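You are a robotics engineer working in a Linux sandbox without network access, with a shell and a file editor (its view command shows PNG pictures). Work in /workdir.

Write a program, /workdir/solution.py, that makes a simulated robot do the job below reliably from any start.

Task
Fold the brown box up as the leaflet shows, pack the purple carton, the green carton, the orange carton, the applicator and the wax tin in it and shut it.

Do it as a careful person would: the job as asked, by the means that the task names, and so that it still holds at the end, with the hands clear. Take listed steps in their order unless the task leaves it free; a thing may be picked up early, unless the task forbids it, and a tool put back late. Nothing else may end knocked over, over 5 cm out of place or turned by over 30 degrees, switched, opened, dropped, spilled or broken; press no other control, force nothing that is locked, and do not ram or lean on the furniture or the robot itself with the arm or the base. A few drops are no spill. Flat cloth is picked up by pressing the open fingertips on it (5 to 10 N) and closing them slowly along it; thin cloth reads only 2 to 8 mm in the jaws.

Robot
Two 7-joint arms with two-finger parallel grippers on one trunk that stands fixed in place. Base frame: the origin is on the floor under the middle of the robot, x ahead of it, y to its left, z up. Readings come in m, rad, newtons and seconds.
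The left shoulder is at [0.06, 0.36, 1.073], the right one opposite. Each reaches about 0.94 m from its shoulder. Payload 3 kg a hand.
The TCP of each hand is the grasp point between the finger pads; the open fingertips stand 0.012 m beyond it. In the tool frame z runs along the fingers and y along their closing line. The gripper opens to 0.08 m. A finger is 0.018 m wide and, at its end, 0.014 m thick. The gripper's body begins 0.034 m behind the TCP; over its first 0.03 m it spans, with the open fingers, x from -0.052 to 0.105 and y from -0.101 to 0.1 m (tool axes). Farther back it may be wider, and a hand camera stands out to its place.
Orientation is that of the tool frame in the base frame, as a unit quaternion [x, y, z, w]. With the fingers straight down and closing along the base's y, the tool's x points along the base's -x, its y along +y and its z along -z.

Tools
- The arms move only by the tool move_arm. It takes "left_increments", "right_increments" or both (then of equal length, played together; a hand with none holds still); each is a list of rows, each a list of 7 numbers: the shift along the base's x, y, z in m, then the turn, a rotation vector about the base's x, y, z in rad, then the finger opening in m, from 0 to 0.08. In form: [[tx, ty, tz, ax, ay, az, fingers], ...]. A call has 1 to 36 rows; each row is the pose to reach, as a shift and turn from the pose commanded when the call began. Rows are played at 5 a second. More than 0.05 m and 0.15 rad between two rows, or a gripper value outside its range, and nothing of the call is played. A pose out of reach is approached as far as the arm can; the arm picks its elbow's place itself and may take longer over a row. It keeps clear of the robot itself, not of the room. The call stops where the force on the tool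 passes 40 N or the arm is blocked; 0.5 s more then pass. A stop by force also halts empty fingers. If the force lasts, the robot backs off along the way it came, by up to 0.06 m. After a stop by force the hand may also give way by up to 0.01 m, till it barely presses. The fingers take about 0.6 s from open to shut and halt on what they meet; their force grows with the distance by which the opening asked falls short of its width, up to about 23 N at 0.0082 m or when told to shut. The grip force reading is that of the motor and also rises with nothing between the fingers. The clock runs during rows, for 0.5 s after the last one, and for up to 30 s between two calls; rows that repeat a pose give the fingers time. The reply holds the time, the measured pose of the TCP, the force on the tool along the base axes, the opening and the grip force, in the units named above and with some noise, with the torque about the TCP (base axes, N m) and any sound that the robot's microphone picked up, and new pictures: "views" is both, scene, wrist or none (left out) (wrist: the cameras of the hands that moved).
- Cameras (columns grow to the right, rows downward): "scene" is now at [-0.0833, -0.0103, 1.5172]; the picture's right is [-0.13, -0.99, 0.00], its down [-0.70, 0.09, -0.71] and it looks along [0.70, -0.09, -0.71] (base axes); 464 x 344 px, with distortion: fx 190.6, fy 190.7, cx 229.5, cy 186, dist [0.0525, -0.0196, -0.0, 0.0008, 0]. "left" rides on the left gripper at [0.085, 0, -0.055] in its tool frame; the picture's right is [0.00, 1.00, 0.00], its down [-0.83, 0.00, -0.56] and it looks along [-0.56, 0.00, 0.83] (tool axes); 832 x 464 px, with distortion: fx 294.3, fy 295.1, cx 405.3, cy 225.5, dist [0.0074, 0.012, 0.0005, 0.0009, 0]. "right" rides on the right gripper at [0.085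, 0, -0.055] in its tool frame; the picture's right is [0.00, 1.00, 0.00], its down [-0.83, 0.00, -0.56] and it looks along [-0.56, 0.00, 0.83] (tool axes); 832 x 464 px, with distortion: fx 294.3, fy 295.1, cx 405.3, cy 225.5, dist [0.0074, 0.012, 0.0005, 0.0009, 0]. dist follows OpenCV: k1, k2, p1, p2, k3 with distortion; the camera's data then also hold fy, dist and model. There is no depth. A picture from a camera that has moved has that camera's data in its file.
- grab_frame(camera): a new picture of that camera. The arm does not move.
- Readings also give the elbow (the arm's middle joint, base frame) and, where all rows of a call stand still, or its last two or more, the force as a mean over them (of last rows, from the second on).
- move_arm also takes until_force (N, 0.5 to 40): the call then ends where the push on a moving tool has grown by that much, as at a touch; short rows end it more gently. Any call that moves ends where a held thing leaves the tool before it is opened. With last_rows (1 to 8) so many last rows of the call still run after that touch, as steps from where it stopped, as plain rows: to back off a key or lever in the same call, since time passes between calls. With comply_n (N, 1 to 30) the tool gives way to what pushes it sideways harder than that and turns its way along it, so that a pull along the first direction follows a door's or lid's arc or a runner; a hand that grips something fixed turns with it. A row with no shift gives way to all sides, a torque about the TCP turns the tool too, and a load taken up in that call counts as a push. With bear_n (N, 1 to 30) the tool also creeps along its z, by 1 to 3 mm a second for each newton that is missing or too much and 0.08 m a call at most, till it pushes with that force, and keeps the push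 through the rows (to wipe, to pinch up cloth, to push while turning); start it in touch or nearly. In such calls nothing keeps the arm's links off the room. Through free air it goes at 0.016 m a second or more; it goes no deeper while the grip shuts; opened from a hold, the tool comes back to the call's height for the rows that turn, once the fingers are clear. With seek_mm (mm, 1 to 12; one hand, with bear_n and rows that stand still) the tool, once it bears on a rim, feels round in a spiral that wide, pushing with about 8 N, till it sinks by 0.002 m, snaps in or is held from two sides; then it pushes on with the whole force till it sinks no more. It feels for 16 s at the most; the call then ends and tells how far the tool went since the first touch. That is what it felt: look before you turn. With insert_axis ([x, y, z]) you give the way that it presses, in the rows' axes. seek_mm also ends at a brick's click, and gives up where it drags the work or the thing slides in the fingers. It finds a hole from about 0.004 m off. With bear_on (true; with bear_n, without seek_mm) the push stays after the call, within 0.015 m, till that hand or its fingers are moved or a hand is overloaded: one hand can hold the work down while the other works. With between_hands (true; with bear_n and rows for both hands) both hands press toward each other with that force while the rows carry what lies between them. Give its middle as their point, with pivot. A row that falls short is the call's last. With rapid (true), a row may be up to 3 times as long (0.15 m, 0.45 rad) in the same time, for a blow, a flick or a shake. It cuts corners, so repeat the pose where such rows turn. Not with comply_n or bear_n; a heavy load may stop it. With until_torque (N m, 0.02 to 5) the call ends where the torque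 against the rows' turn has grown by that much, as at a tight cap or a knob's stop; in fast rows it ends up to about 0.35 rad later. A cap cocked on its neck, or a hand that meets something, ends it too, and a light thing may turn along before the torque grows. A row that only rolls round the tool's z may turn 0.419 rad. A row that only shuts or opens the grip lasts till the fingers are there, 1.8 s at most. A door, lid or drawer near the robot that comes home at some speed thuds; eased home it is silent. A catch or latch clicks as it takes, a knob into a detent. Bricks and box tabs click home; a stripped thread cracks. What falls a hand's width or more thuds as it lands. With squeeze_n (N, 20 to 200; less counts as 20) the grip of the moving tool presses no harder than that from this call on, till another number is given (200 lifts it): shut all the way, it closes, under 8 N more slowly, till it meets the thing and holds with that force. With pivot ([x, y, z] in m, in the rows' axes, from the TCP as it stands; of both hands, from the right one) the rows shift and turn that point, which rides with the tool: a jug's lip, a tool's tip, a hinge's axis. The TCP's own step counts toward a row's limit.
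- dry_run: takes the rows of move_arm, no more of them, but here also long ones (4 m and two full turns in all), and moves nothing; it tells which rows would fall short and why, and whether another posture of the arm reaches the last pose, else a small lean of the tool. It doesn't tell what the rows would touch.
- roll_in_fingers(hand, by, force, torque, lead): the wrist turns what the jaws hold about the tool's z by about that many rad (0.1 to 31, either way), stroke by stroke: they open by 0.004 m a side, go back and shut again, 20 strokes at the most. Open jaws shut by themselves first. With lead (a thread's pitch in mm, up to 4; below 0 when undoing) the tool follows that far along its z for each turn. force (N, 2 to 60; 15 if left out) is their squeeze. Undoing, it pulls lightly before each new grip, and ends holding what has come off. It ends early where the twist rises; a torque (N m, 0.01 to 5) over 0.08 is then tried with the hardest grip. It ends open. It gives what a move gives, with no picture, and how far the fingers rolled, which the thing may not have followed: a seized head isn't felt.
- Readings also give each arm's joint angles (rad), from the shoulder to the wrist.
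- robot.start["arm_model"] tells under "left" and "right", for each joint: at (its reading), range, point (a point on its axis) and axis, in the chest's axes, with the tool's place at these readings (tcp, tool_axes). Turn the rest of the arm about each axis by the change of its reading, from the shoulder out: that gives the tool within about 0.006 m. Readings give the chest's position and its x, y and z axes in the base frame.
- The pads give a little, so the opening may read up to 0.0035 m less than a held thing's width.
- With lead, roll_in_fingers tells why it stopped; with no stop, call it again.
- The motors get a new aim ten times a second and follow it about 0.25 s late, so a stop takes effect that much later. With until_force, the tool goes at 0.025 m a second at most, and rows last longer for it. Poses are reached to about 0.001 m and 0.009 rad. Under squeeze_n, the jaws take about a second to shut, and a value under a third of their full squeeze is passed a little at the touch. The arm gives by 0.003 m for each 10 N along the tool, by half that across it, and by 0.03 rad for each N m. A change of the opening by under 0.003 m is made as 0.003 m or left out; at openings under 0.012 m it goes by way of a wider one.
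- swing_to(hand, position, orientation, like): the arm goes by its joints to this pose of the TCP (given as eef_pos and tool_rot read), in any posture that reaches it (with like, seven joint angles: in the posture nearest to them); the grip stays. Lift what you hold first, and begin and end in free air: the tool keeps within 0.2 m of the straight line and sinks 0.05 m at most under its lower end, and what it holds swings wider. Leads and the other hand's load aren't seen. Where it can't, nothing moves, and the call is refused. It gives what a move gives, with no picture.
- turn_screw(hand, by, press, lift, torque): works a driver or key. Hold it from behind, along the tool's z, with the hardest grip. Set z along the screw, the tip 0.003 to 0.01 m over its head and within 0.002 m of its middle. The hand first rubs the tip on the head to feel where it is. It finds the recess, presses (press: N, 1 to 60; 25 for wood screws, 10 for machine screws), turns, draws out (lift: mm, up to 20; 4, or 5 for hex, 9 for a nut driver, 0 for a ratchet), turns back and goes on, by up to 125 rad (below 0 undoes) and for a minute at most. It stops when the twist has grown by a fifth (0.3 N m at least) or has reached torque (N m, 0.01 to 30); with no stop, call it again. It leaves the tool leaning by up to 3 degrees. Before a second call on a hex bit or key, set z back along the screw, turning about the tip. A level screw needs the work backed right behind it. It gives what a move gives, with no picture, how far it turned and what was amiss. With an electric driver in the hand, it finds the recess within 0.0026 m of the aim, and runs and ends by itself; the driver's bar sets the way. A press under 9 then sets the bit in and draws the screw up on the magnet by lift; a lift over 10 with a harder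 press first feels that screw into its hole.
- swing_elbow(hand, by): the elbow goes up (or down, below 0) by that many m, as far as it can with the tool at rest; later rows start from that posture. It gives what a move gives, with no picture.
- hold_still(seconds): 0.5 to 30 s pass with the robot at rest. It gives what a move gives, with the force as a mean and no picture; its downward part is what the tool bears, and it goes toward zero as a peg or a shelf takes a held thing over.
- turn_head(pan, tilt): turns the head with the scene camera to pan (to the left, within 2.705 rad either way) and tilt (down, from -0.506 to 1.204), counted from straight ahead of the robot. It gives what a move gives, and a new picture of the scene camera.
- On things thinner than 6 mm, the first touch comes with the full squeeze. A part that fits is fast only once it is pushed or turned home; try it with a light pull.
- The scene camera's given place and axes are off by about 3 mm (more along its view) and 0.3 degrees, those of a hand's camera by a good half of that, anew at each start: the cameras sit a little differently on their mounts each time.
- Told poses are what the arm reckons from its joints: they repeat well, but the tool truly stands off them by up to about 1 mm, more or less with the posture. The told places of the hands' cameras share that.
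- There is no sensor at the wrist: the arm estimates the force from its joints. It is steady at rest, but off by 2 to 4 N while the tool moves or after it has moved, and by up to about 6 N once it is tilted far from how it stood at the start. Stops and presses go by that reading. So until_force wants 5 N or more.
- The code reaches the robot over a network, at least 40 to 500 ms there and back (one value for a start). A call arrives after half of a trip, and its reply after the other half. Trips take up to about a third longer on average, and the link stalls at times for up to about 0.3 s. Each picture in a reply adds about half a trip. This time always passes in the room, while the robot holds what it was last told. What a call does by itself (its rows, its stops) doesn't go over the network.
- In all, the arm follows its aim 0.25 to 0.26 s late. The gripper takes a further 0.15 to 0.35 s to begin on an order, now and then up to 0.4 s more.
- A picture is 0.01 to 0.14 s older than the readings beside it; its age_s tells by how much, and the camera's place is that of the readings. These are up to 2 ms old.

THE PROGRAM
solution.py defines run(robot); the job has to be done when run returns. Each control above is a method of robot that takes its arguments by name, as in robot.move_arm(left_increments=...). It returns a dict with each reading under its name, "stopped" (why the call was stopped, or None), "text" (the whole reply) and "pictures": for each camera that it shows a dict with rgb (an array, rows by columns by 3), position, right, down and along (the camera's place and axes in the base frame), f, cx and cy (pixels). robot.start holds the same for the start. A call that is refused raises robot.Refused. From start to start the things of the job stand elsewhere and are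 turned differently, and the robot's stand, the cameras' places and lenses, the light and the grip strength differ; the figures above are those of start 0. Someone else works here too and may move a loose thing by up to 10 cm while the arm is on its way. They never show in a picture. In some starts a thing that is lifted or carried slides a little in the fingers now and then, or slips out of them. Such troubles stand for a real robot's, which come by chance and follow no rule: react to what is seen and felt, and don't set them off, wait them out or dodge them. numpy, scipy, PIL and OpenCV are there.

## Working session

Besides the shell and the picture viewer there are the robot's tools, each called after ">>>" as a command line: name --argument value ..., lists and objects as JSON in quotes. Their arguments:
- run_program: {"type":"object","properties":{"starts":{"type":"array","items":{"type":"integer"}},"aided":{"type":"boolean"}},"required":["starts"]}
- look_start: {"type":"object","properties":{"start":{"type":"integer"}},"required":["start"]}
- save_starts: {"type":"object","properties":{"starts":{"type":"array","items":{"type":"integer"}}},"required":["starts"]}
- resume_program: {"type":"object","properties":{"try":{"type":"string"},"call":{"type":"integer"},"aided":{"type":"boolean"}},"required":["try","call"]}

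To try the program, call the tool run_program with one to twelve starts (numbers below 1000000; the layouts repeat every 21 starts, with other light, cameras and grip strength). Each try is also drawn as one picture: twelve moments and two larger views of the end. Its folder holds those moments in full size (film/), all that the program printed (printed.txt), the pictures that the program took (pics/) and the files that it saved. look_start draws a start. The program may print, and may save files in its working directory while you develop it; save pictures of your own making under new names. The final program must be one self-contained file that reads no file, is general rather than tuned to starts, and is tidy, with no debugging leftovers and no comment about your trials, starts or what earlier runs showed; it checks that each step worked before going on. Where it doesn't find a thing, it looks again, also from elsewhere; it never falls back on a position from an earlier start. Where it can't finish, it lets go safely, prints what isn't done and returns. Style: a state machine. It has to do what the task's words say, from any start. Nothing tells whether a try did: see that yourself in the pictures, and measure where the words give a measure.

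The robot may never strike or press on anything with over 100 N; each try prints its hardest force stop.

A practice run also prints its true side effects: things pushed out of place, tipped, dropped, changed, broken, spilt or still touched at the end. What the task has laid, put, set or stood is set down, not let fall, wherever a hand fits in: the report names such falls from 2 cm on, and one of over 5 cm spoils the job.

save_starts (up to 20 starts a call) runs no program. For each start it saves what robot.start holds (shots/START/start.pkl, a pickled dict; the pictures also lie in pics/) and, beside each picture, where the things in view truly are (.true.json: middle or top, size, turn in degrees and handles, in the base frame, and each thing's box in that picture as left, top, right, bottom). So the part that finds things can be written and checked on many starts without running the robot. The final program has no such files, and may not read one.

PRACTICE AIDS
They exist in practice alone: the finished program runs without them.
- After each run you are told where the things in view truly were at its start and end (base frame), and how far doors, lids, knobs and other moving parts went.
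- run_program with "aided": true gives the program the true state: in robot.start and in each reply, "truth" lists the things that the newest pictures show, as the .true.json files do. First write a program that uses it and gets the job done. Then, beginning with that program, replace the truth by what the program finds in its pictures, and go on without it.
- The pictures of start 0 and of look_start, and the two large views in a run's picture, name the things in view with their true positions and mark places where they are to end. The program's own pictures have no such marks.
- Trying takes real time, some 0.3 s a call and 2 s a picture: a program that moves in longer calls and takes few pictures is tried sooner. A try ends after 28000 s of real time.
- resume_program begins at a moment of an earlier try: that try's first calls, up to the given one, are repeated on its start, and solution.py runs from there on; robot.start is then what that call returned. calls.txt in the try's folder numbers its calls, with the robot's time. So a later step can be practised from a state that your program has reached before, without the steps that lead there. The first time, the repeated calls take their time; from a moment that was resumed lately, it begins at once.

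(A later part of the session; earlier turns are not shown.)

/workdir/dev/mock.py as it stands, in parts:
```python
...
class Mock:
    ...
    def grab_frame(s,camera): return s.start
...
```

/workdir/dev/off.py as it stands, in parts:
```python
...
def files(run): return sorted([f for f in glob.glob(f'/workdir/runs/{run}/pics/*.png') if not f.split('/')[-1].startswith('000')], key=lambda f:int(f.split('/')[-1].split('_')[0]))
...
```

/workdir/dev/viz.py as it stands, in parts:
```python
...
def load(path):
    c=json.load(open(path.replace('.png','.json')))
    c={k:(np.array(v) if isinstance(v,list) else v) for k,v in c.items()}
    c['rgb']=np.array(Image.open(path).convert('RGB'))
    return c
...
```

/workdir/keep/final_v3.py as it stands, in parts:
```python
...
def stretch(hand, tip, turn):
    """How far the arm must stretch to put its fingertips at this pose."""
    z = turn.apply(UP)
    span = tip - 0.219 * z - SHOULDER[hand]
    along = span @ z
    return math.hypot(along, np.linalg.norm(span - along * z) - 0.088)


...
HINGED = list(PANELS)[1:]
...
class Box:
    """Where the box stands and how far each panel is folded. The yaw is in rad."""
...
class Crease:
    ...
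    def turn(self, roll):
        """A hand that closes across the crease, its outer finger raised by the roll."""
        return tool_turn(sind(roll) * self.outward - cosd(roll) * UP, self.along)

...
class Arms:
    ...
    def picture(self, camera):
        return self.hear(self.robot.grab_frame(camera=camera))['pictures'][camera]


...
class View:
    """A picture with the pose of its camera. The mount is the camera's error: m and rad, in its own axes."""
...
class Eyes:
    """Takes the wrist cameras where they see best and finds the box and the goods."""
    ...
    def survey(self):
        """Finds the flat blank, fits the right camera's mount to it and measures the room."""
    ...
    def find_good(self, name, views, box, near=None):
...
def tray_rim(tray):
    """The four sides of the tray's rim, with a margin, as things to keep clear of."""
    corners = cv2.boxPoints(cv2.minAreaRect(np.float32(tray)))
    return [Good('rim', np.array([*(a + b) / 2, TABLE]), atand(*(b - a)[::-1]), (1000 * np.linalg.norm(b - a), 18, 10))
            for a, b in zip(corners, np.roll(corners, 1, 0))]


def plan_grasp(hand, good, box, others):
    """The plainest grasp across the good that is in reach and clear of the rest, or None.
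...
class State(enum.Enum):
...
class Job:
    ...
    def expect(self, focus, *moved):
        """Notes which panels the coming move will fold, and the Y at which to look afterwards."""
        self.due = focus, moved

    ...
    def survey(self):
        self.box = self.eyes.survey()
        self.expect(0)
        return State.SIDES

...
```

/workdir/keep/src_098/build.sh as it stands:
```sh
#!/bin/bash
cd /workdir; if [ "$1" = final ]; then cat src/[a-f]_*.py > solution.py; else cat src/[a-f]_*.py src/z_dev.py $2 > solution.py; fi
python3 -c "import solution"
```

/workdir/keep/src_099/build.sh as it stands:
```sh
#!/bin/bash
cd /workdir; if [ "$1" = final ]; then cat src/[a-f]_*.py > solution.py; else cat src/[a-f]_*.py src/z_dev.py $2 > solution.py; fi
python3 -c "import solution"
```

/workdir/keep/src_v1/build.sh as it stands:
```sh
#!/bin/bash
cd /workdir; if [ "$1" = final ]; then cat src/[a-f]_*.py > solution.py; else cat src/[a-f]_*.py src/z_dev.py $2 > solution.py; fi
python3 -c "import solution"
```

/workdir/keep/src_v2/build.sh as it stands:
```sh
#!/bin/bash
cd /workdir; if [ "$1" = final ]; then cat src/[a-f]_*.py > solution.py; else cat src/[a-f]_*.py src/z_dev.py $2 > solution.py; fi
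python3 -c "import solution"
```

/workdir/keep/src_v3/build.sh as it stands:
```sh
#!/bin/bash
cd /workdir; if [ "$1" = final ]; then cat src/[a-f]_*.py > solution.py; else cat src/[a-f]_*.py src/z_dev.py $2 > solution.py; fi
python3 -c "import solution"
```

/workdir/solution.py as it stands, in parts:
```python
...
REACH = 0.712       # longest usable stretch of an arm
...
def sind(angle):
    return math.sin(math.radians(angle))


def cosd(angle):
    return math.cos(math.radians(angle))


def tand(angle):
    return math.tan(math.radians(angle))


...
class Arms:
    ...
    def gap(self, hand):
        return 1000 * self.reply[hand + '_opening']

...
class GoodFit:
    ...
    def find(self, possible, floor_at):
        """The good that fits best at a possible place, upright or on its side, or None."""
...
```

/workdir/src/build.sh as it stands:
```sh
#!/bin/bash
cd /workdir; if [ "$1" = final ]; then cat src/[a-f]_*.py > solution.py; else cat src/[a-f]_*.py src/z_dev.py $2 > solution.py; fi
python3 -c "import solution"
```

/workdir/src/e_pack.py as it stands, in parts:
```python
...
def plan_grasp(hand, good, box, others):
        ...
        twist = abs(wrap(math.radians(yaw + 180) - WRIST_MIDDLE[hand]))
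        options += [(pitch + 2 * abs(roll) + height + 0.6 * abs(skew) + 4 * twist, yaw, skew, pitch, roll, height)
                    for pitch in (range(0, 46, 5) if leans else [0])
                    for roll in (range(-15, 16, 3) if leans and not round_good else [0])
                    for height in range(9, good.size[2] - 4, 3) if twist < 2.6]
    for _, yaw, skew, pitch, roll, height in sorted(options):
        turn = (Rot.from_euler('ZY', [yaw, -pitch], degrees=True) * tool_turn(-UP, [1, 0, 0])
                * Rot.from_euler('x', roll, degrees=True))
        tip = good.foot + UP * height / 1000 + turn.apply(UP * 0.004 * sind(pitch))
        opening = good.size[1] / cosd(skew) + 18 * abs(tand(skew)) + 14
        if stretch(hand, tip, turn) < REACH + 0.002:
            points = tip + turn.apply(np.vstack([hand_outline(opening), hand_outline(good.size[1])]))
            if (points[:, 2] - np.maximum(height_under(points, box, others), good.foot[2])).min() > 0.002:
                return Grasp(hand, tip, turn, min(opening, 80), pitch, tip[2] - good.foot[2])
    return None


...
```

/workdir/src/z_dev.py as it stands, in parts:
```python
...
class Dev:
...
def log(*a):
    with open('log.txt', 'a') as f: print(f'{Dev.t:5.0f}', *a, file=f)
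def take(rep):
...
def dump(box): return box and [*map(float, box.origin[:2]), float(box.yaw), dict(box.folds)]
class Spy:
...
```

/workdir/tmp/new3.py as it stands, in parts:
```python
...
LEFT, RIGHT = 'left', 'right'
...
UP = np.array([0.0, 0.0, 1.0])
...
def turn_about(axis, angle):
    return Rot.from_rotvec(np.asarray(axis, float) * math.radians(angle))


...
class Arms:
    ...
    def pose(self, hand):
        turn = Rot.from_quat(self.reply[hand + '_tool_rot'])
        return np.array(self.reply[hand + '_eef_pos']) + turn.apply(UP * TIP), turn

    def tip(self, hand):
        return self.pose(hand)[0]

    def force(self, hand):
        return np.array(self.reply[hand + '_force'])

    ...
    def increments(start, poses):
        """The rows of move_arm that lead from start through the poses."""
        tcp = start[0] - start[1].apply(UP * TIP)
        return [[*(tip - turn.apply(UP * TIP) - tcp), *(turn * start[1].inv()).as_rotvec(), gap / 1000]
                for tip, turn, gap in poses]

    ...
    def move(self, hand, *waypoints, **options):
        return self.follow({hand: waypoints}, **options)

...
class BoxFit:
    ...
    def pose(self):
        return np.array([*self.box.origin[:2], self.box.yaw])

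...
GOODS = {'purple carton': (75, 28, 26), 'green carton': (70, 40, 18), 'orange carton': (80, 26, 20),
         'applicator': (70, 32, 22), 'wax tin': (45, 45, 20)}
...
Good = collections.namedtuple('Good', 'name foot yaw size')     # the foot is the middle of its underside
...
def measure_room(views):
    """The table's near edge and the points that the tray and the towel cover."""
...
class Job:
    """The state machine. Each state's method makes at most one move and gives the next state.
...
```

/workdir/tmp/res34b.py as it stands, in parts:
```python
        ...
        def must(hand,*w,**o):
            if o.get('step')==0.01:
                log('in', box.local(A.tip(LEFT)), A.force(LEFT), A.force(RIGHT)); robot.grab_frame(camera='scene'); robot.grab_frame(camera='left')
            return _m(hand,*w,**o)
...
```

View /workdir/tmp/ends_a.png

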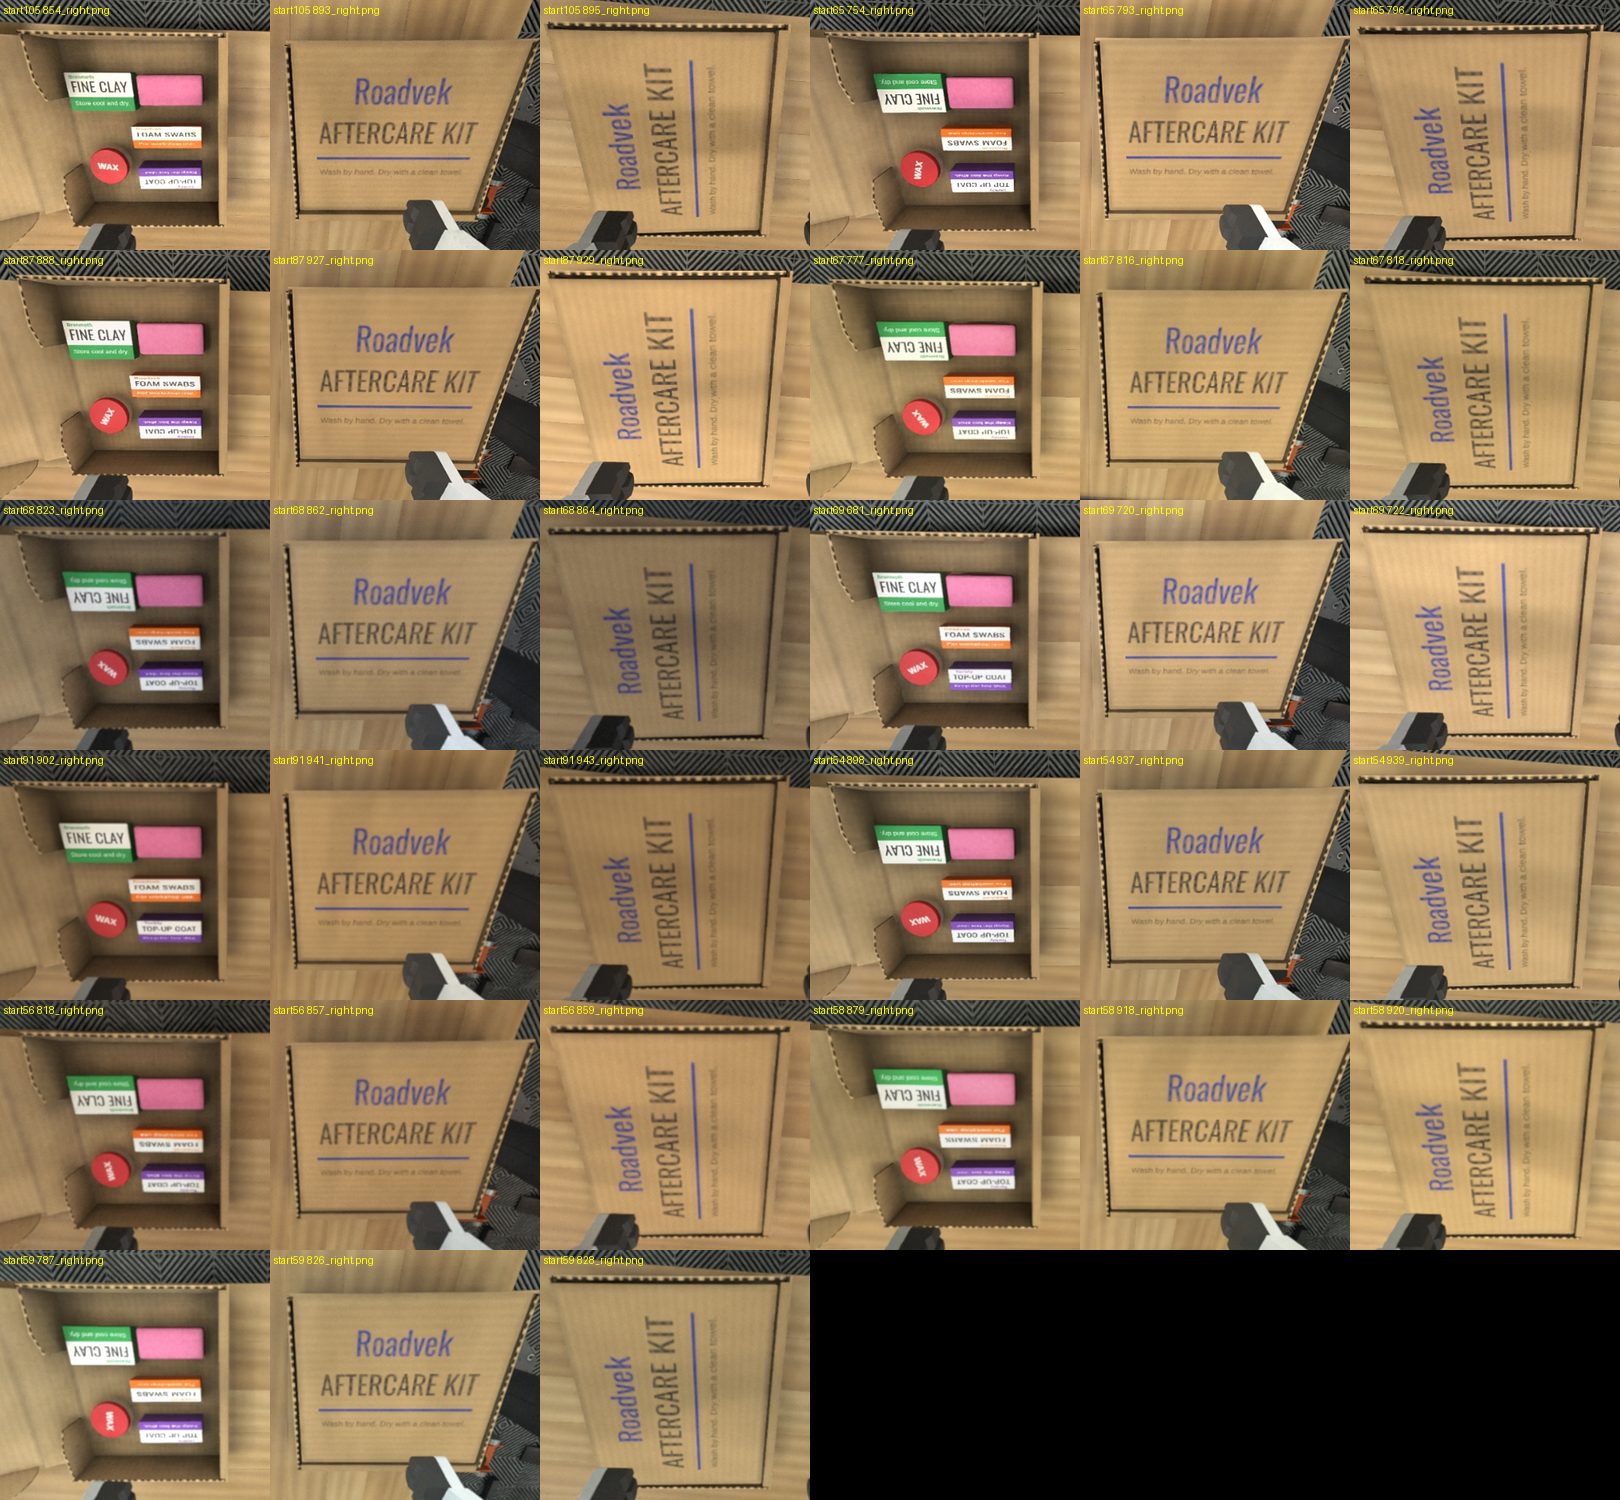

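```bash
cd /workdir; grep -nE "open\(|pickle|truth|print\(|import |TODO|debug|run[0-9]|start [0-9]|trial" solution.py; wc -l solution.py; for d in runs/107_start* runs/108_start*; do cmp -s $d/solution.py solution.py || echo differs $d; done
python3 - <<'E'
import sys,glob,json; sys.path.insert(0,'dev'); import off
for d in sorted(glob.glob('runs/10[78]_start*')):
    run=d.split('/')[1]; seq=''
    for f in off.files(run):
        c=json.load(open(f.replace('.png','.json'))); z=c['position'][2]; left='left' in f
        seq+=('L' if left else 'R') if z<0.96 else ('t' if left else '.')
    k=min(i for i in (seq.find('L'),seq.find('R')) if i>=0)
    print(run, seq[k:].replace('..','.'))
E
```

```text
9:import collections
10:import contextlib
11:import enum
12:import functools
13:import math
14:import re
16:import cv2
17:import numpy as np
18:from scipy.spatial.transform import Rotation as Rot
1779:            print(f'Could not {self.state.value}{trouble}. Not done: ' + '; '.join(state.value for state in left) + '.')
1972 solution.py
107_start39 L.tR.tL.tR.tL.tR.tL.tR.tL.R....
107_start40 L.R.L.R.R.R.L.R.L.R.L.R....
107_start41 L.tR.tL.tR.tL.tR.tL.tR.tL.R....
107_start43 L.tR.tL.tR.tL.tR.tL.tR.tL.R....
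107_start50 L.tR.tL.tR.tL.tR.tL.tR.tL.R....
107_start51 R.tL.tR.tR.tL.tR.tL.tR.tL.R....
107_start52 L.tR.tL.tR.tL.tR.tL.tR.tL.R....
107_start53 L.tR.tL.tR.tL.tR.tL.tR.tR.tL.R....
107_start55 L.tR.tL.tR.tL.tR.tL.tR.tL.R....
107_start57 R.tL.tR.tL.tR.tL.tR.tL.R....
108_start105 L.tL.tL.tL.tL.tR.tL.tR.tL.tR.tL.tR.tL.R....
108_start54 L.R.L.R.L.L.R.L.R.L.R....
108_start56 L.tR.tL.tR.tL.tR.tR.tL.tR.tL.R....
108_start58 L.tR.tL.tR.tL.tR.tR.tL.tR.tL.R....
108_start59 L.tR.tL.tR.tL.tR.tL.tR.tL.R.R....
108_start65 L.tR.tL.tR.tL.tR.tL.tR.tL.R....
108_start67 R.tR.tL.tR.tL.tR.tL.R....
108_start68 R.tR.tR.tR.tL.tR.tL.R....
108_start69 L.R.L.R.L.R.L.R.L.R....
108_start87 L.R.L.R.L.R.L.R.R....
108_start91 L.tR.tL.tR.tL.R.tL.tR.tL.R....
```

```bash
cd /workdir; python3 - <<'E'
import sys,glob,json; sys.path.insert(0,'dev'); import off
from PIL import Image, ImageDraw
F=[(f,json.load(open(f.replace('.png','.json')))) for f in off.files('108_start105')]
L=[(f,c) for f,c in F if 'left' in f][1:13]
W,H=350,195
im=Image.new('RGB',(W*4,H*3))
for k,(f,c) in enumerate(L):
    p=Image.open(f).convert('RGB').resize((W,H),Image.LANCZOS); ImageDraw.Draw(p).text((4,4),f.split('/')[-1],fill=(255,255,0)); im.paste(p,(k%4*W,k//4*H))
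    print(f.split('/')[-1],[round(v,3) for v in c['position']])
im.save('tmp/a.png')
E
awk '{printf "%s:%s ", $1, ($4=="move_arm"? sprintf("%.1f",$2-t) : substr($4,1,1)); t=$2} END{print ""}' <(sed -n 560,700p runs/108_start105/calls.txt)
```

```text
614_left.png [0.645, 0.137, 1.02]
616_left.png [0.884, 0.107, 0.914]
628_left.png [0.644, 0.138, 1.02]
630_left.png [0.884, 0.108, 0.914]
644_left.png [0.644, 0.138, 1.02]
646_left.png [0.884, 0.107, 0.915]
658_left.png [0.645, 0.138, 1.02]
660_left.png [0.878, 0.097, 0.919]
674_left.png [0.644, 0.137, 1.02]
676_left.png [0.844, 0.19, 0.89]
692_left.png [0.645, 0.139, 1.02]
711_left.png [0.644, 0.139, 1.02]
560:1608.3 561:1.2 562:3.1 563:4.4 564:3.7 565:g 566:4.1 567:g 568:8.8 569:3.7 570:g 571:7.1 572:g 573:2.0 574:3.1 575:1.1 576:3.0 577:4.5 578:s 579:3.7 580:g 581:4.1 582:g 583:8.3 584:3.9 585:g 586:7.1 587:g 588:2.0 589:3.1 590:1.1 591:3.2 592:4.3 593:3.6 594:g 595:4.1 596:g 597:8.4 598:3.8 599:g 600:7.4 601:g 602:2.0 603:3.2 604:1.2 605:3.1 606:4.4 607:s 608:3.5 609:g 610:4.1 611:g 612:8.5 613:3.7 614:g 615:4.8 616:g 617:1.8 618:3.1 619:1.9 620:1.3 621:0.9 622:2.4 623:4.0 624:2.7 625:3.6 626:3.7 627:g 628:4.1 629:g 630:8.1 631:3.7 632:g 633:4.7 634:4.4 635:g 636:1.6 637:3.2 638:1.8 639:1.4 640:1.3 641:2.3 642:6.0 643:2.8 644:2.4 645:g 646:4.1 647:g 648:8.4 649:3.7 650:g 651:4.8 652:g 653:1.7 654:3.1 655:1.4 656:1.3 657:1.0 658:2.3 659:4.2 660:2.7 661:4.3 662:4.5 663:g 664:4.1 665:g 666:8.7 667:3.7 668:g 669:5.4 670:4.3 671:g 672:2.8 673:3.2 674:1.3 675:1.3 676:1.3 677:2.5 678:5.7 679:2.8 680:1.9 681:g 682:4.1 683:g 684:8.7 685:3.7 686:g 687:4.8 688:g 689:2.7 690:3.1 691:2.3 692:1.3 693:1.0 694:2.5 695:4.0 696:2.8 697:3.6 698:4.3 699:g 700:4.1 
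```

View /workdir/tmp/a.png

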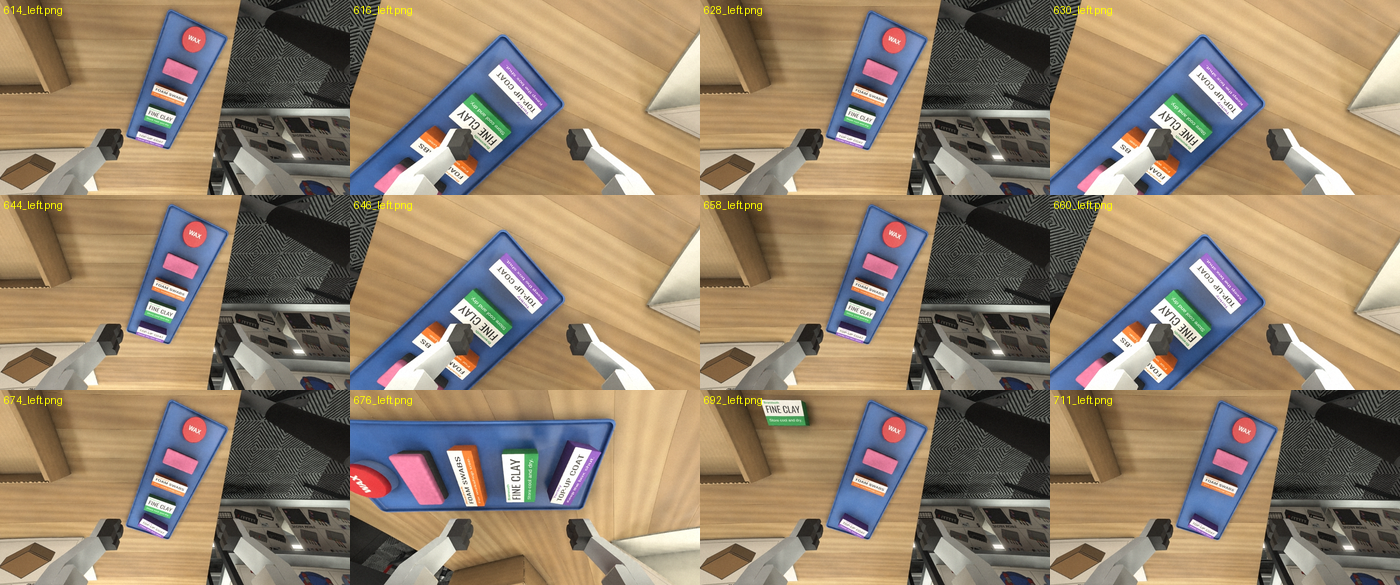

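```bash
cd /workdir
cat > tmp/o105.py <<'E'
import sys; sys.path.insert(0,'/workdir/dev'); import off, data, solution as S, numpy as np, math
np.set_printoptions(precision=4,suppress=True)
run='108_start105'; m,room=off.survey(S,run)
E=S.Eyes(None); E.room=room; box=S.Box(.635,-.19,math.pi)
V=lambda n:S.View(data.picture(f'/workdir/runs/{run}/pics/{n}_left.png'))
for a,b in ((614,616),(628,630),(644,646),(658,660)):
    goods=[E.find_good(n,[V(a)],box) for n in S.GOODS]
    seen=E.find_good('purple carton',[V(b)],box,goods[0].foot)
    others=goods[1:]+S.tray_rim(room.tray)
    g=S.plan_grasp(S.LEFT,seen,box,others)
    print(goods[0].foot,round(goods[0].yaw),'|',seen.foot,round(seen.yaw),seen.size,'|',g.tip,g.turn.apply(S.UP),g.turn.apply([0,1,0]),round(g.opening),g.pitch,round(S.stretch('left',g.tip,g.turn),4))
print([ (r.foot,round(r.yaw),round(r.size[0])) for r in S.tray_rim(room.tray)])
E
python3 tmp/o105.py; sed -n 550,560p runs/108_start105/calls.txt | tr '\n' ';'
```

```text
[0.8719 0.0861 0.744 ] 68 | [0.8726 0.0897 0.744 ] 67 (75, 28, 26) | [0.8733 0.0898 0.7545] [ 0.4216  0.099  -0.9013] [ 0.415  -0.9049  0.0947] 66 25 0.7117
[0.8725 0.087  0.744 ] 67 | [0.872  0.0901 0.744 ] 67 (75, 28, 26) | [0.8727 0.0903 0.7545] [ 0.4212  0.1009 -0.9013] [ 0.4191 -0.903   0.0947] 66 25 0.7111
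[0.8725 0.0872 0.744 ] 67 | [0.8735 0.0902 0.744 ] 67 (75, 28, 26) | [0.8742 0.0904 0.7545] [ 0.4215  0.0994 -0.9013] [ 0.4159 -0.9044  0.0947] 66 25 0.7123
[0.8754 0.0881 0.744 ] 67 | [0.8752 0.0917 0.744 ] 67 (75, 28, 26) | [0.8759 0.0919 0.7545] [ 0.422   0.0974 -0.9013] [ 0.4116 -0.9064  0.0947] 66 25 0.7132
[(array([0.6091, 0.1992, 0.74  ]), 67, 136), (array([0.7326, 0.0738, 0.74  ]), 157, 325), (array([0.9086, 0.0737, 0.74  ]), -113, 136), (array([0.7851, 0.1991, 0.74  ]), -23, 325)]
550 1577.7 s move_arm;551 1578.0 s grab_frame;552 1582.1 s move_arm;553 1582.3 s grab_frame;554 1590.9 s move_arm;555 1594.8 s move_arm;556 1595.1 s grab_frame;557 1602.9 s move_arm;558 1603.1 s grab_frame;559 1605.2 s move_arm;560 1608.3 s move_arm;
```

```bash
cd /workdir; cat > tmp/res105.py <<'E'

def prepare(robot):
    take(robot.start); job = Dev.job = Job(Spy(robot))
    import sys; sys.path.insert(0,'/workdir/dev'); import off, data
    F=off.files('108_start105'); k=[i for i,f in enumerate(F) if 'left' in f][0]
    V=[View(data.picture(f)) for f in F[:k+1]]
    job.eyes.room=measure_room(V[:k-4]+V[k-1:]); job.box=Box(.635,-.19,math.pi)
    tray=View(data.picture('/workdir/runs/108_start105/pics/614_left.png'))
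    goods=[job.eyes.find_good(n,[tray],job.box) for n in GOODS]
    seen=job.eyes.find_good('purple carton',[View(data.picture('/workdir/runs/108_start105/pics/616_left.png'))],job.box,goods[0].foot)
    return job, seen, goods[1:]+tray_rim(job.eyes.room.tray)
def run(robot):
    job,seen,others=prepare(robot); A=job.arms
    g=plan_grasp(LEFT,seen,job.box,others); back=-g.turn.apply(UP)
    A.must(LEFT, *[(g.tip + back * 0.045, g.turn, g.opening)] * 3); print(A.force(LEFT), A.reply['left_joint angles'])
    ok=A.move(LEFT, (g.tip, g.turn), step=0.004, until_force=10)
    print(ok, A.reply['stopped'], (A.tip(LEFT)-g.tip)*1000, (A.pose(LEFT)[1]*g.turn.inv()).magnitude(), A.force(LEFT), A.reply['left_ft_torque'], A.reply['left_joint angles']); print(A.reply['text'][:400])
    robot.grab_frame(camera='left')
    for d in (0,0.004,0.008,0.012):
        r=robot.dry_run(left_increments=np.array(A.increments(A.pose(LEFT),[(g.tip+back*d,g.turn,66)])).tolist()); print(d, r['text'][:260])
E
src/build.sh dev tmp/res105.py
```

```text
(no output)
```

>>> resume_program --try "108_start105" --call 558 --aided true

```text
start 105: the program ran to its end; ended at 1610 s after 7 calls; force stops 2, the hardest at 40 N; side effects: none; picture: runs/109_start105/film.png
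truly, at the start (base frame, m): brown box middle [0.702, -0.223, 0.741], turned 176.0 degrees; purple carton middle [0.873, 0.088, 0.757], turned 68.0 degrees; brown box inside top [0.702, -0.224, 0.743], turned 176.0 degrees; green carton middle [0.813, 0.113, 0.753], turned 68.0 degrees; orange carton middle [0.753, 0.137, 0.754], turned 68.0 degrees; applicator middle [0.699, 0.16, 0.755], turned 68.0 degrees; wax tin middle [0.639, 0.184, 0.754], turned 68.0 degrees; brown box right side middle [0.574, -0.214, 0.741], turned to 0.0 degrees (shut 90.0, open 0.0); brown box right back ear middle [0.566, -0.331, 0.741], turned to 0.0 degrees (shut 90.0, open 0.0); brown box right front ear middle [0.583, -0.096, 0.741], turned to -0.0 degrees (shut 90.0, open 0.0); brown box back wall middle [0.694, -0.341, 0.741], turned to -0.0 degrees (shut 90.0, open 0.0); brown box right lid wing middle [0.568, -0.448, 0.741], turned to 0.0 degrees (shut 90.0, open 0.0); blue goods tray middle [0.757, 0.136, 0.744], turned 68.0 degrees; brown box front wall middle [0.711, -0.105, 0.741], turned to -0.0 degrees (shut 90.0, open 0.0); brown box wall top middle [0.713, -0.075, 0.741], turned to -0.0 degrees (shut 90.0, open 0.0); brown box lid middle [0.686, -0.453, 0.741], turned to 0.0 degrees (shut 90.0, open 0.0)
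truly, at the end (base frame, m): brown box middle [0.632, -0.186, 0.741], turned -179.0 degrees; purple carton middle [0.873, 0.089, 0.757], turned 68.0 degrees; brown box inside top [0.632, -0.187, 0.743], turned -179.0 degrees; green carton middle [0.813, 0.113, 0.753], turned 68.0 degrees; orange carton middle [0.753, 0.137, 0.754], turned 68.0 degrees; applicator middle [0.699, 0.16, 0.755], turned 68.0 degrees; wax tin middle [0.639, 0.184, 0.754], turned 68.0 degrees; blue goods tray middle [0.757, 0.136, 0.744], turned 68.0 degrees; brown box lid flap middle [0.637, -0.459, 0.871], turned to 99.9 degrees (shut 90.0, open 0.0); brown box right lid wing middle [0.526, -0.395, 0.827], turned to 51.5 degrees (shut 90.0, open 0.0); brown box front wall middle [0.63, -0.094, 0.768], turned to 89.5 degrees (shut 90.0, open 0.0); brown box wall top middle [0.63, -0.097, 0.794], turned to 90.7 degrees (shut 90.0, open 0.0); brown box left side middle [0.734, -0.184, 0.768], turned to 89.2 degrees (shut 90.0, open 0.0); brown box inner wall middle [0.63, -0.101, 0.768], turned to 88.6 degrees (shut 90.0, open 0.0); brown box lid middle [0.636, -0.398, 0.811], turned to 0.8 degrees (shut 90.0, open 0.0); teal towel middle [0.698, -0.77, 0.759], its own corners [[0.714, -0.763, 0.741], [0.76, -0.85, 0.741], [0.714, -0.802, 0.791], [0.6, -0.674, 0.741]], 29% lying open
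truly, parts that move: brown box right side turns from 90 (shut) to 0 (open) degrees: 0 at the start, 0 to 143.9 on the way, 90 at the end; brown box right back ear turns from 90 (shut) to 0 (open) degrees: 0 at the start, -21.2 to 153.5 on the way, 89.6 at the end; brown box right front ear turns from 90 (shut) to 0 (open) degrees: -0 at the start, -21.2 to 140.8 on the way, 89.6 at the end; brown box back wall turns from 90 (shut) to 0 (open) degrees: -0 at the start, -1.9 to 29.3 on the way, 29.3 at the end; brown box right lid wing turns from 90 (shut) to 0 (open) degrees: 0 at the start, 0 to 90.7 on the way, 51.5 at the end; brown box front wall turns from 90 (shut) to 0 (open) degrees: -0 at the start, -0.2 to 90.5 on the way, 89.5 at the end; brown box wall top turns from 90 (shut) to 0 (open) degrees: -0 at the start, -0.1 to 114.2 on the way, 90.7 at the end; brown box lid turns from 90 (shut) to 0 (open) degrees: 0 at the start, -0.2 to 14.1 on the way, 0.8 at the end
[ 0.8 -1.1  0.9] [-0.01, 1.295, 0.716, 0.981, -1.241, 0.86, -1.785]
False stopped in row 12 (left hand): the force on the tool changed by as much as was asked; the commanded pose now lies on the row's line, as far along as the tool got [-1.371 -3.106 14.341] 0.017540951140853904 [ 0.9 -0.4  0.7] [0.13, 0.01, -0.14] [0.059, 1.431, 0.703, 0.768, -1.208, 0.843, -1.873]
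time_s: 1608.7
left_eef_pos: [0.8668, 0.0857, 0.7796]
left_tool_rot: [0.949, 0.219, 0.225, 0.007]
left_force: [0.9, -0.4, 0.7]
left_ft_torque: [0.13, 0.01, -0.14]
left_opening: 0.0657
left_gripper_force: 0.1
left_joint angles: [0.059, 1.431, 0.703, 0.768, -1.208, 0.843, -1.873]
left_elbow: [0.3779, 0.2881, 1.055]
right_eef_pos: [0.4802, -0.6001, 1.0121]
right_tool_rot: [-0.707, 0.707, 0.001, 0.0]

0 every row is in reach
0.004 every row is in reach
0.008 every row is in reach
0.012 every row is in reach
```

```bash
cd /workdir; cp keep/final_v3.py solution.py; cat runs/109_start105/printed.txt | cut -c1-420; ls runs/109_start105/pics | tail -5
```

```text
[ 0.8 -1.1  0.9] [-0.01, 1.295, 0.716, 0.981, -1.241, 0.86, -1.785]
False stopped in row 12 (left hand): the force on the tool changed by as much as was asked; the commanded pose now lies on the row's line, as far along as the tool got [-1.371 -3.106 14.341] 0.017540951140853904 [ 0.9 -0.4  0.7] [0.13, 0.01, -0.14] [0.059, 1.431, 0.703, 0.768, -1.208, 0.843, -1.873]
time_s: 1608.7
left_eef_pos: [0.8668, 0.0857, 0.7796]
left_tool_rot: [0.949, 0.219, 0.225, 0.007]
left_force: [0.9, -0.4, 0.7]
left_ft_torque: [0.13, 0.01, -0.14]
left_opening: 0.0657
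left_gripper_force: 0.1
left_joint angles: [0.059, 1.431, 0.703, 0.768, -1.208, 0.843, -1.873]
left_elbow: [0.3779, 0.2881, 1.055]
right_eef_pos: [0.4802, -0.6001, 1.0121]
right_tool_rot: [-0.707, 0.707, 0.001, 0.0]

0 every row is in reach
0.004 every row is in reach
0.008 every row is in reach
0.012 every row is in reach
617_left.json
617_left.png
620_left.json
620_left.png
```

View /workdir/runs/109_start105/pics/620_left.png

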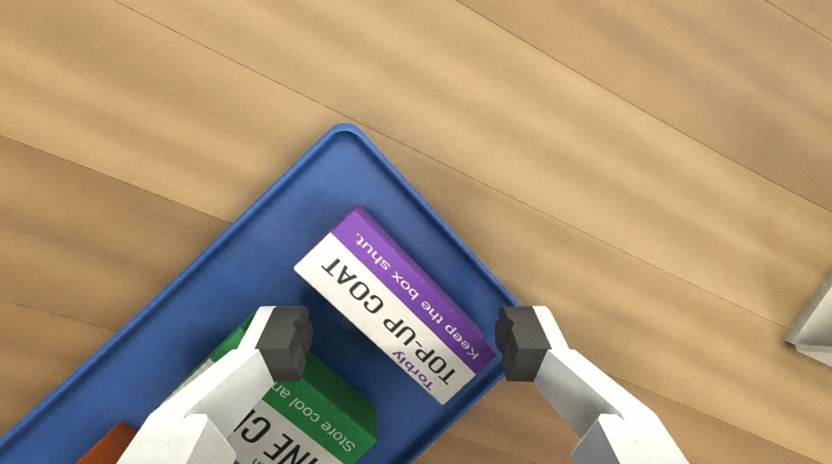

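```bash
cd /workdir
python3 - <<'E'
import glob,json,pickle,sys
sys.path.insert(0,'dev'); import off, data, solution as S, numpy as np
out={}
for d in sorted(glob.glob('runs/10[78]_start*')):
    run=d.split('/')[1]; s=int(run.split('start')[1]); F=off.files(run); k=[i for i,f in enumerate(F) if 'left' in f][0]
    V=[S.View(data.picture(f)) for f in F[:k+1]]; room=S.measure_room(V[:k-4]+V[k-1:])
    E=S.Eyes(None); E.room=room; box=S.Box(room.edge+.11,-.4,np.pi)
    goods=[E.find_good(n,[V[k]],box) for n in S.GOODS]
    if None in goods: print(run,[g is None for g in goods])
    out[s%21]=([tuple(g) for g in goods if g],room.tray)
pickle.dump(out,open('tmp/lay.pkl','wb'))
E
cat > tmp/gap.py <<'E'
import pickle,sys; sys.path.insert(0,'/workdir'); import solution as S, numpy as np
L=pickle.load(open('/workdir/tmp/lay.pkl','rb'))
def margin(g,good):
    P=np.array([(x,s*g.opening/2,-b) for x in (-9,9) for s in (-1,1) for b in range(0,40)])/1000
    q=(g.tip+g.turn.apply(P)-good.foot)@S.turn_about(S.UP,good.yaw).as_matrix()*1000; q=q[q[:,2]<good.size[2]]
    if good.name==S.TIN: return (np.hypot(q[:,0],q[:,1])-22.5).min()
    return np.maximum(np.abs(q[:,0])-good.size[0]/2,np.abs(q[:,1])-good.size[1]/2).min()
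for k in sorted(L):
    goods=[S.Good(*g) for g in L[k][0]]; rim=S.tray_rim(L[k][1]); box=S.Box(.64,-.4,np.pi); row=''
    for i,good in enumerate(goods):
        o=goods[i+1:]+rim; g=S.plan_grasp(S.RIGHT,good,box,o) or S.plan_grasp(S.LEFT,good,box,o)
        if not g: row+=f' {good.name[:3]} NONE'; continue
        if margin(g,good)<5.9 or g.pitch>15 and good.name!=S.TIN: row+=f' {good.name[:3]} p{g.pitch} o{g.opening:.0f} h{g.height*1000:.0f} m{margin(g,good):.1f}'
    if row: print(k,row)
E
python3 tmp/gap.py
```

```text
107_start40 [False, False, False, False, True]
107_start50 [False, False, True, True, True]
108_start105 [False, False, True, False, False]
108_start54 [False, False, False, True, True]
108_start69 [True, True, False, False, False]
0  pur p25 o66 h10 m-0.5
4  app p0 o46 h12 m5.8
7  pur p0 o48 h12 m4.0
10  app p0 o46 h12 m5.5
```

```bash
cd /workdir; python3 - <<'E'
import glob,json,pickle,numpy as np, solution as S
L=pickle.load(open('tmp/lay.pkl','rb'))
for k in range(20):
    T={}
    for f in glob.glob(f'shots/{k}/**/*.true.json',recursive=True):
        j=json.load(open(f)); j=j if isinstance(j,list) else j.get('things',j)
        T.update({t['name']:t for t in j})
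    L[k]=([(n,np.array([*T[n]['centre'][:2],.744]),T[n]['yaw'],S.GOODS[n]) for n in S.GOODS],L[k][1])
pickle.dump(L,open('tmp/lay.pkl','wb'))
E
python3 tmp/gap.py
```

```text
0  pur p25 o66 h10 m-0.5
4  app p0 o46 h12 m5.5
5  app p0 o46 h9 m5.3
7  pur p0 o42 h12 m4.2
8  app p0 o46 h9 m5.3
10  app p0 o46 h12 m5.5
```

```bash
cd /workdir; cat > tmp/gap2.py <<'E'
import pickle,sys,importlib,collections; sys.path[:0]=['/workdir','/workdir/keep']; import numpy as np
S=importlib.import_module(sys.argv[1]); L=pickle.load(open('/workdir/tmp/lay.pkl','rb')); rng=np.random.default_rng(1)
exec(open('/workdir/tmp/gap.py').read().split("'rb'))\n")[1].split('for k in')[0])
for k in (0,3,6,7,8,10):
    rim=S.tray_rim(L[k][1]); box=S.Box(.64,-.4,np.pi); C=collections.Counter()
    for n in range(12):
        e=np.array([*rng.normal(size=2)*.0015,0]); goods=[S.Good(g[0],g[1]+e,g[2]+rng.normal(),g[3]) for g in L[k][0]]
        for i,good in enumerate(goods[:4]):
            o=goods[i+1:]+rim; g=S.plan_grasp(S.RIGHT,good,box,o) or S.plan_grasp(S.LEFT,good,box,o)
            if not g: C[good.name[:3]+' NONE']+=1
            elif margin(g,good)<5 or i==0 and k in (0,3,6,7): C[f'{good.name[:3]} p{g.pitch} o{g.opening:.0f} h{g.height*1000:.0f} m{margin(g,good):.0f}']+=1
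    print(k,dict(C))
E
python3 - <<'E'
p='src/e_pack.py'; s=open(p).read()
a=s[s.index("        tip = good.foot + UP * height / 1000 + turn.apply"):s.index("        if stretch(hand, tip, turn) < REACH + 0.002")]
b='''        fingers, across = turn.apply(UP), turn_about(UP, yaw - skew).apply([0, 1, 0])
        drift = (good.size[2] - height) * (fingers @ across) / -fingers[2]      # of the tips, once beside the good
        tip = good.foot + (UP * height + across * drift / 2 + fingers * 4 * sind(pitch)) / 1000
        opening = (good.size[1] + abs(drift)) / cosd(skew) + 18 * abs(tand(skew)) + 14
'''
open(p,'w').write(s.replace(a,b))
E
src/build.sh final; cp solution.py keep/cand_v4.py; cp keep/final_v3.py solution.py; (python3 tmp/gap2.py final_v3 > tmp/a.txt &  python3 tmp/gap2.py cand_v4 > tmp/b.txt; wait); cat tmp/a.txt; echo; cat tmp/b.txt
```

```text
0 {'pur p25 o66 h10 m-1': 10, 'pur p20 o57 h14 m2': 1, 'pur p30 o66 h13 m-0': 1}
3 {'pur p10 o42 h11 m7': 6, 'pur p0 o42 h9 m5': 3, 'pur p5 o42 h9 m6': 3}
6 {'pur p0 o42 h9 m6': 12}
7 {'pur p0 o42 h12 m4': 11, 'pur p5 o42 h15 m5': 1}
8 {}
10 {}

0 {'pur p30 o70 h16 m5': 4, 'pur p35 o73 h13 m4': 3, 'pur p30 o72 h13 m4': 3, 'pur p35 o70 h16 m4': 2}
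3 {'pur p10 o42 h11 m7': 6, 'pur p10 o42 h8 m7': 1, 'pur p5 o43 h9 m7': 5}
6 {'pur p0 o43 h9 m7': 12}
7 {'pur p0 o46 h12 m6': 10, 'pur p5 o45 h15 m6': 1, 'pur p0 o45 h15 m6': 1}
8 {}
10 {}
```

```bash
cd /workdir; python3 - <<'E'
s=open('tmp/res105.py').read(); s=s[:s.index('def run(robot)')]+'''
def run(robot):
    job,seen,others=prepare(robot)
    f=dict.fromkeys(HINGED,90.); f.update({'back':29,'lid':1,'flap':100,'near wing':52,'far wing':52,'near back ear':88,'far back ear':88})
    job.box=Box(.632,-.186,math.pi+math.radians(1),f); job.state=State.PACK; job.expect(-50)
    try: job.run(); print('END', job.state, Dev.t); log('END', job.state)
    except Exception as e:
        log(traceback.format_exc()[-900:]); print('FAILED', repr(e)[:200])
'''
open('tmp/res105b.py','w').write(s)
E
src/build.sh dev tmp/res105b.py
```

```text
(no output)
```

>>> resume_program --try "108_start105" --call 558 --aided true

```text
start 105: the program ran to its end; ended at 3381 s after 720 calls; force stops 0; side effects: green carton was let fall 4 cm into its place; picture: runs/110_start105/film.png
truly, at the start (base frame, m): brown box middle [0.702, -0.223, 0.741], turned 176.0 degrees; purple carton middle [0.873, 0.088, 0.757], turned 68.0 degrees; brown box inside top [0.702, -0.224, 0.743], turned 176.0 degrees; green carton middle [0.813, 0.113, 0.753], turned 68.0 degrees; orange carton middle [0.753, 0.137, 0.754], turned 68.0 degrees; applicator middle [0.699, 0.16, 0.755], turned 68.0 degrees; wax tin middle [0.639, 0.184, 0.754], turned 68.0 degrees; brown box right side middle [0.574, -0.214, 0.741], turned to 0.0 degrees (shut 90.0, open 0.0); brown box right back ear middle [0.566, -0.331, 0.741], turned to 0.0 degrees (shut 90.0, open 0.0); brown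 box right front ear middle [0.583, -0.096, 0.741], turned to -0.0 degrees (shut 90.0, open 0.0); brown box back wall middle [0.694, -0.341, 0.741], turned to -0.0 degrees (shut 90.0, open 0.0); brown box right lid wing middle [0.568, -0.448, 0.741], turned to 0.0 degrees (shut 90.0, open 0.0); blue goods tray middle [0.757, 0.136, 0.744], turned 68.0 degrees; brown box front wall middle [0.711, -0.105, 0.741], turned to -0.0 degrees (shut 90.0, open 0.0); brown box wall top middle [0.713, -0.075, 0.741], turned to -0.0 degrees (shut 90.0, open 0.0); brown box lid middle [0.686, -0.453, 0.741], turned to 0.0 degrees (shut 90.0, open 0.0)
truly, at the end (base frame, m): brown box middle [0.632, -0.19, 0.741], turned -178.0 degrees; purple carton middle [0.684, -0.163, 0.756], turned -89.0 degrees; brown box inside top [0.632, -0.192, 0.743], turned -178.0 degrees; green carton middle [0.61, -0.062, 0.749], turned 91.0 degrees; orange carton middle [0.556, -0.024, 0.75], turned 91.0 degrees; applicator middle [0.582, -0.158, 0.754], turned 91.0 degrees; wax tin middle [0.673, -0.238, 0.753], turned 81.0 degrees; brown box lid flap middle [0.64, -0.465, 0.868], turned to 99.9 degrees (shut 90.0, open 0.0); brown box right lid wing middle [0.528, -0.402, 0.825], turned to 51.4 degrees (shut 90.0, open 0.0); brown box lid middle [0.638, -0.404, 0.809], turned to 0.4 degrees (shut 90.0, open 0.0); teal towel middle [0.698, -0.77, 0.759], its own corners [[0.714, -0.763, 0.741], [0.76, -0.85, 0.741], [0.714, -0.802, 0.791], [0.6, -0.674, 0.741]], 29% lying open; brown box left lid wing middle [0.748, -0.396, 0.825], turned to 51.4 degrees (shut 90.0, open 0.0); brown box right back ear middle [0.562, -0.28, 0.768], turned to 89.4 degrees (shut 90.0, open 0.0); brown box back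 wall middle [0.635, -0.305, 0.754], turned to 28.5 degrees (shut 90.0, open 0.0)
truly, parts that move: brown box right side turns from 90 (shut) to 0 (open) degrees: 0 at the start, 0 to 90 on the way, 90 at the end; brown box right back ear turns from 90 (shut) to 0 (open) degrees: 0 at the start, 0 to 89.6 on the way, 89.4 at the end; brown box right front ear turns from 90 (shut) to 0 (open) degrees: -0 at the start, -0 to 89.6 on the way, 89.6 at the end; brown box back wall turns from 90 (shut) to 0 (open) degrees: -0 at the start, -0 to 29.3 on the way, 28.5 at the end; brown box right lid wing turns from 90 (shut) to 0 (open) degrees: 0 at the start, 0 to 51.5 on the way, 51.4 at the end; brown box front wall turns from 90 (shut) to 0 (open) degrees: -0 at the start, -0 to 89.5 on the way, 89.5 at the end; brown box wall top turns from 90 (shut) to 0 (open) degrees: -0 at the start, -0 to 90.7 on the way, 90.7 at the end; brown box lid turns from 90 (shut) to 0 (open) degrees: 0 at the start, 0 to 0.8 on the way, 0.4 at the end
Could not pack the goods. Not done: pack the goods; shut the lid.
END State.PACK 3380.6
```

```bash
cd /workdir; cp keep/final_v3.py solution.py; grep -E "pick|SETBACK|STOP|SOUND|END|put|purple|short" runs/110_start105/log.txt | cut -c1-130 | head -40
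```

```text
 1637 pick purple carton left pitch 30 open 72 call 10
 1644    moved purple carton [0.873, 0.088, 0.757] -> [0.869, 0.087, 0.757] 26.0 1
 1645    moved purple carton [0.869, 0.087, 0.757] -> [0.862, 0.084, 0.757] 25.0 0
 1645    STOP stopped in row 3 (left hand): the held thing left the tool; the commanded p
 1645    SETBACK the purple carton slipped out
 1684 pick purple carton left pitch 30 open 42 call 27
 1689    moved purple carton [0.862, 0.084, 0.757] -> [0.866, 0.083, 0.757] 28.0 0
 1689    SETBACK the fingers met something beside the purple carton
 1728 pick purple carton left pitch 30 open 42 call 42
 1736    moved purple carton [0.866, 0.085, 0.757] -> [0.853, 0.077, 0.782] 28.0 0
 1737    moved purple carton [0.853, 0.077, 0.782] -> [0.853, 0.078, 0.798] 28.0 0
 1742    moved purple carton [0.853, 0.078, 0.798] -> [0.703, 0.019, 0.798] -171.0 42
 1746    moved purple carton [0.703, 0.019, 0.798] -> [0.614, -0.016, 0.797] -90.0 0
 1750    moved purple carton [0.614, -0.016, 0.797] -> [0.613, -0.016, 0.753] -90.0 0
 1798 pick purple carton right pitch 0 open 42 call 65
 1806    moved purple carton [0.614, -0.016, 0.753] -> [0.614, -0.016, 0.783] -91.0 0
 1808    moved purple carton [0.614, -0.016, 0.783] -> [0.614, -0.016, 0.826] -91.0 0
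 1810    moved purple carton [0.614, -0.016, 0.826] -> [0.685, -0.158, 0.827] -90.0 0
 1815    moved purple carton [0.685, -0.158, 0.827] -> [0.684, -0.159, 0.756] -90.0 0
 1842    SETBACK the green carton is not where it was
 1876 pick green carton left pitch 5 open 55 call 94
 1913 pick green carton right pitch 0 open 54 call 109
 1924    STOP stopped in row 4 (right hand): the held thing left the tool; the commanded 
 1924    SETBACK the green carton slipped out
 1948    SETBACK the green carton is not where it was
 1975 pick orange carton left pitch 0 open 42 call 134
 1986    STOP stopped in row 5 (left hand): the held thing left the tool; the commanded p
 1986    SETBACK the orange carton slipped out
 2012 pick orange carton left pitch 0 open 40 call 150
 2028    put failed orange carton
 2059 pick orange carton left pitch 0 open 40 call 170
 2074    put failed orange carton
 2106 pick orange carton left pitch 0 open 40 call 190
 2119    put failed orange carton
 2151 pick applicator left pitch 0 open 71 call 210
 2167    put failed applicator
 2173    put failed applicator
 2206 pick applicator left pitch 0 open 52 call 234
 2221    put failed applicator
 2227    put failed applicator
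```

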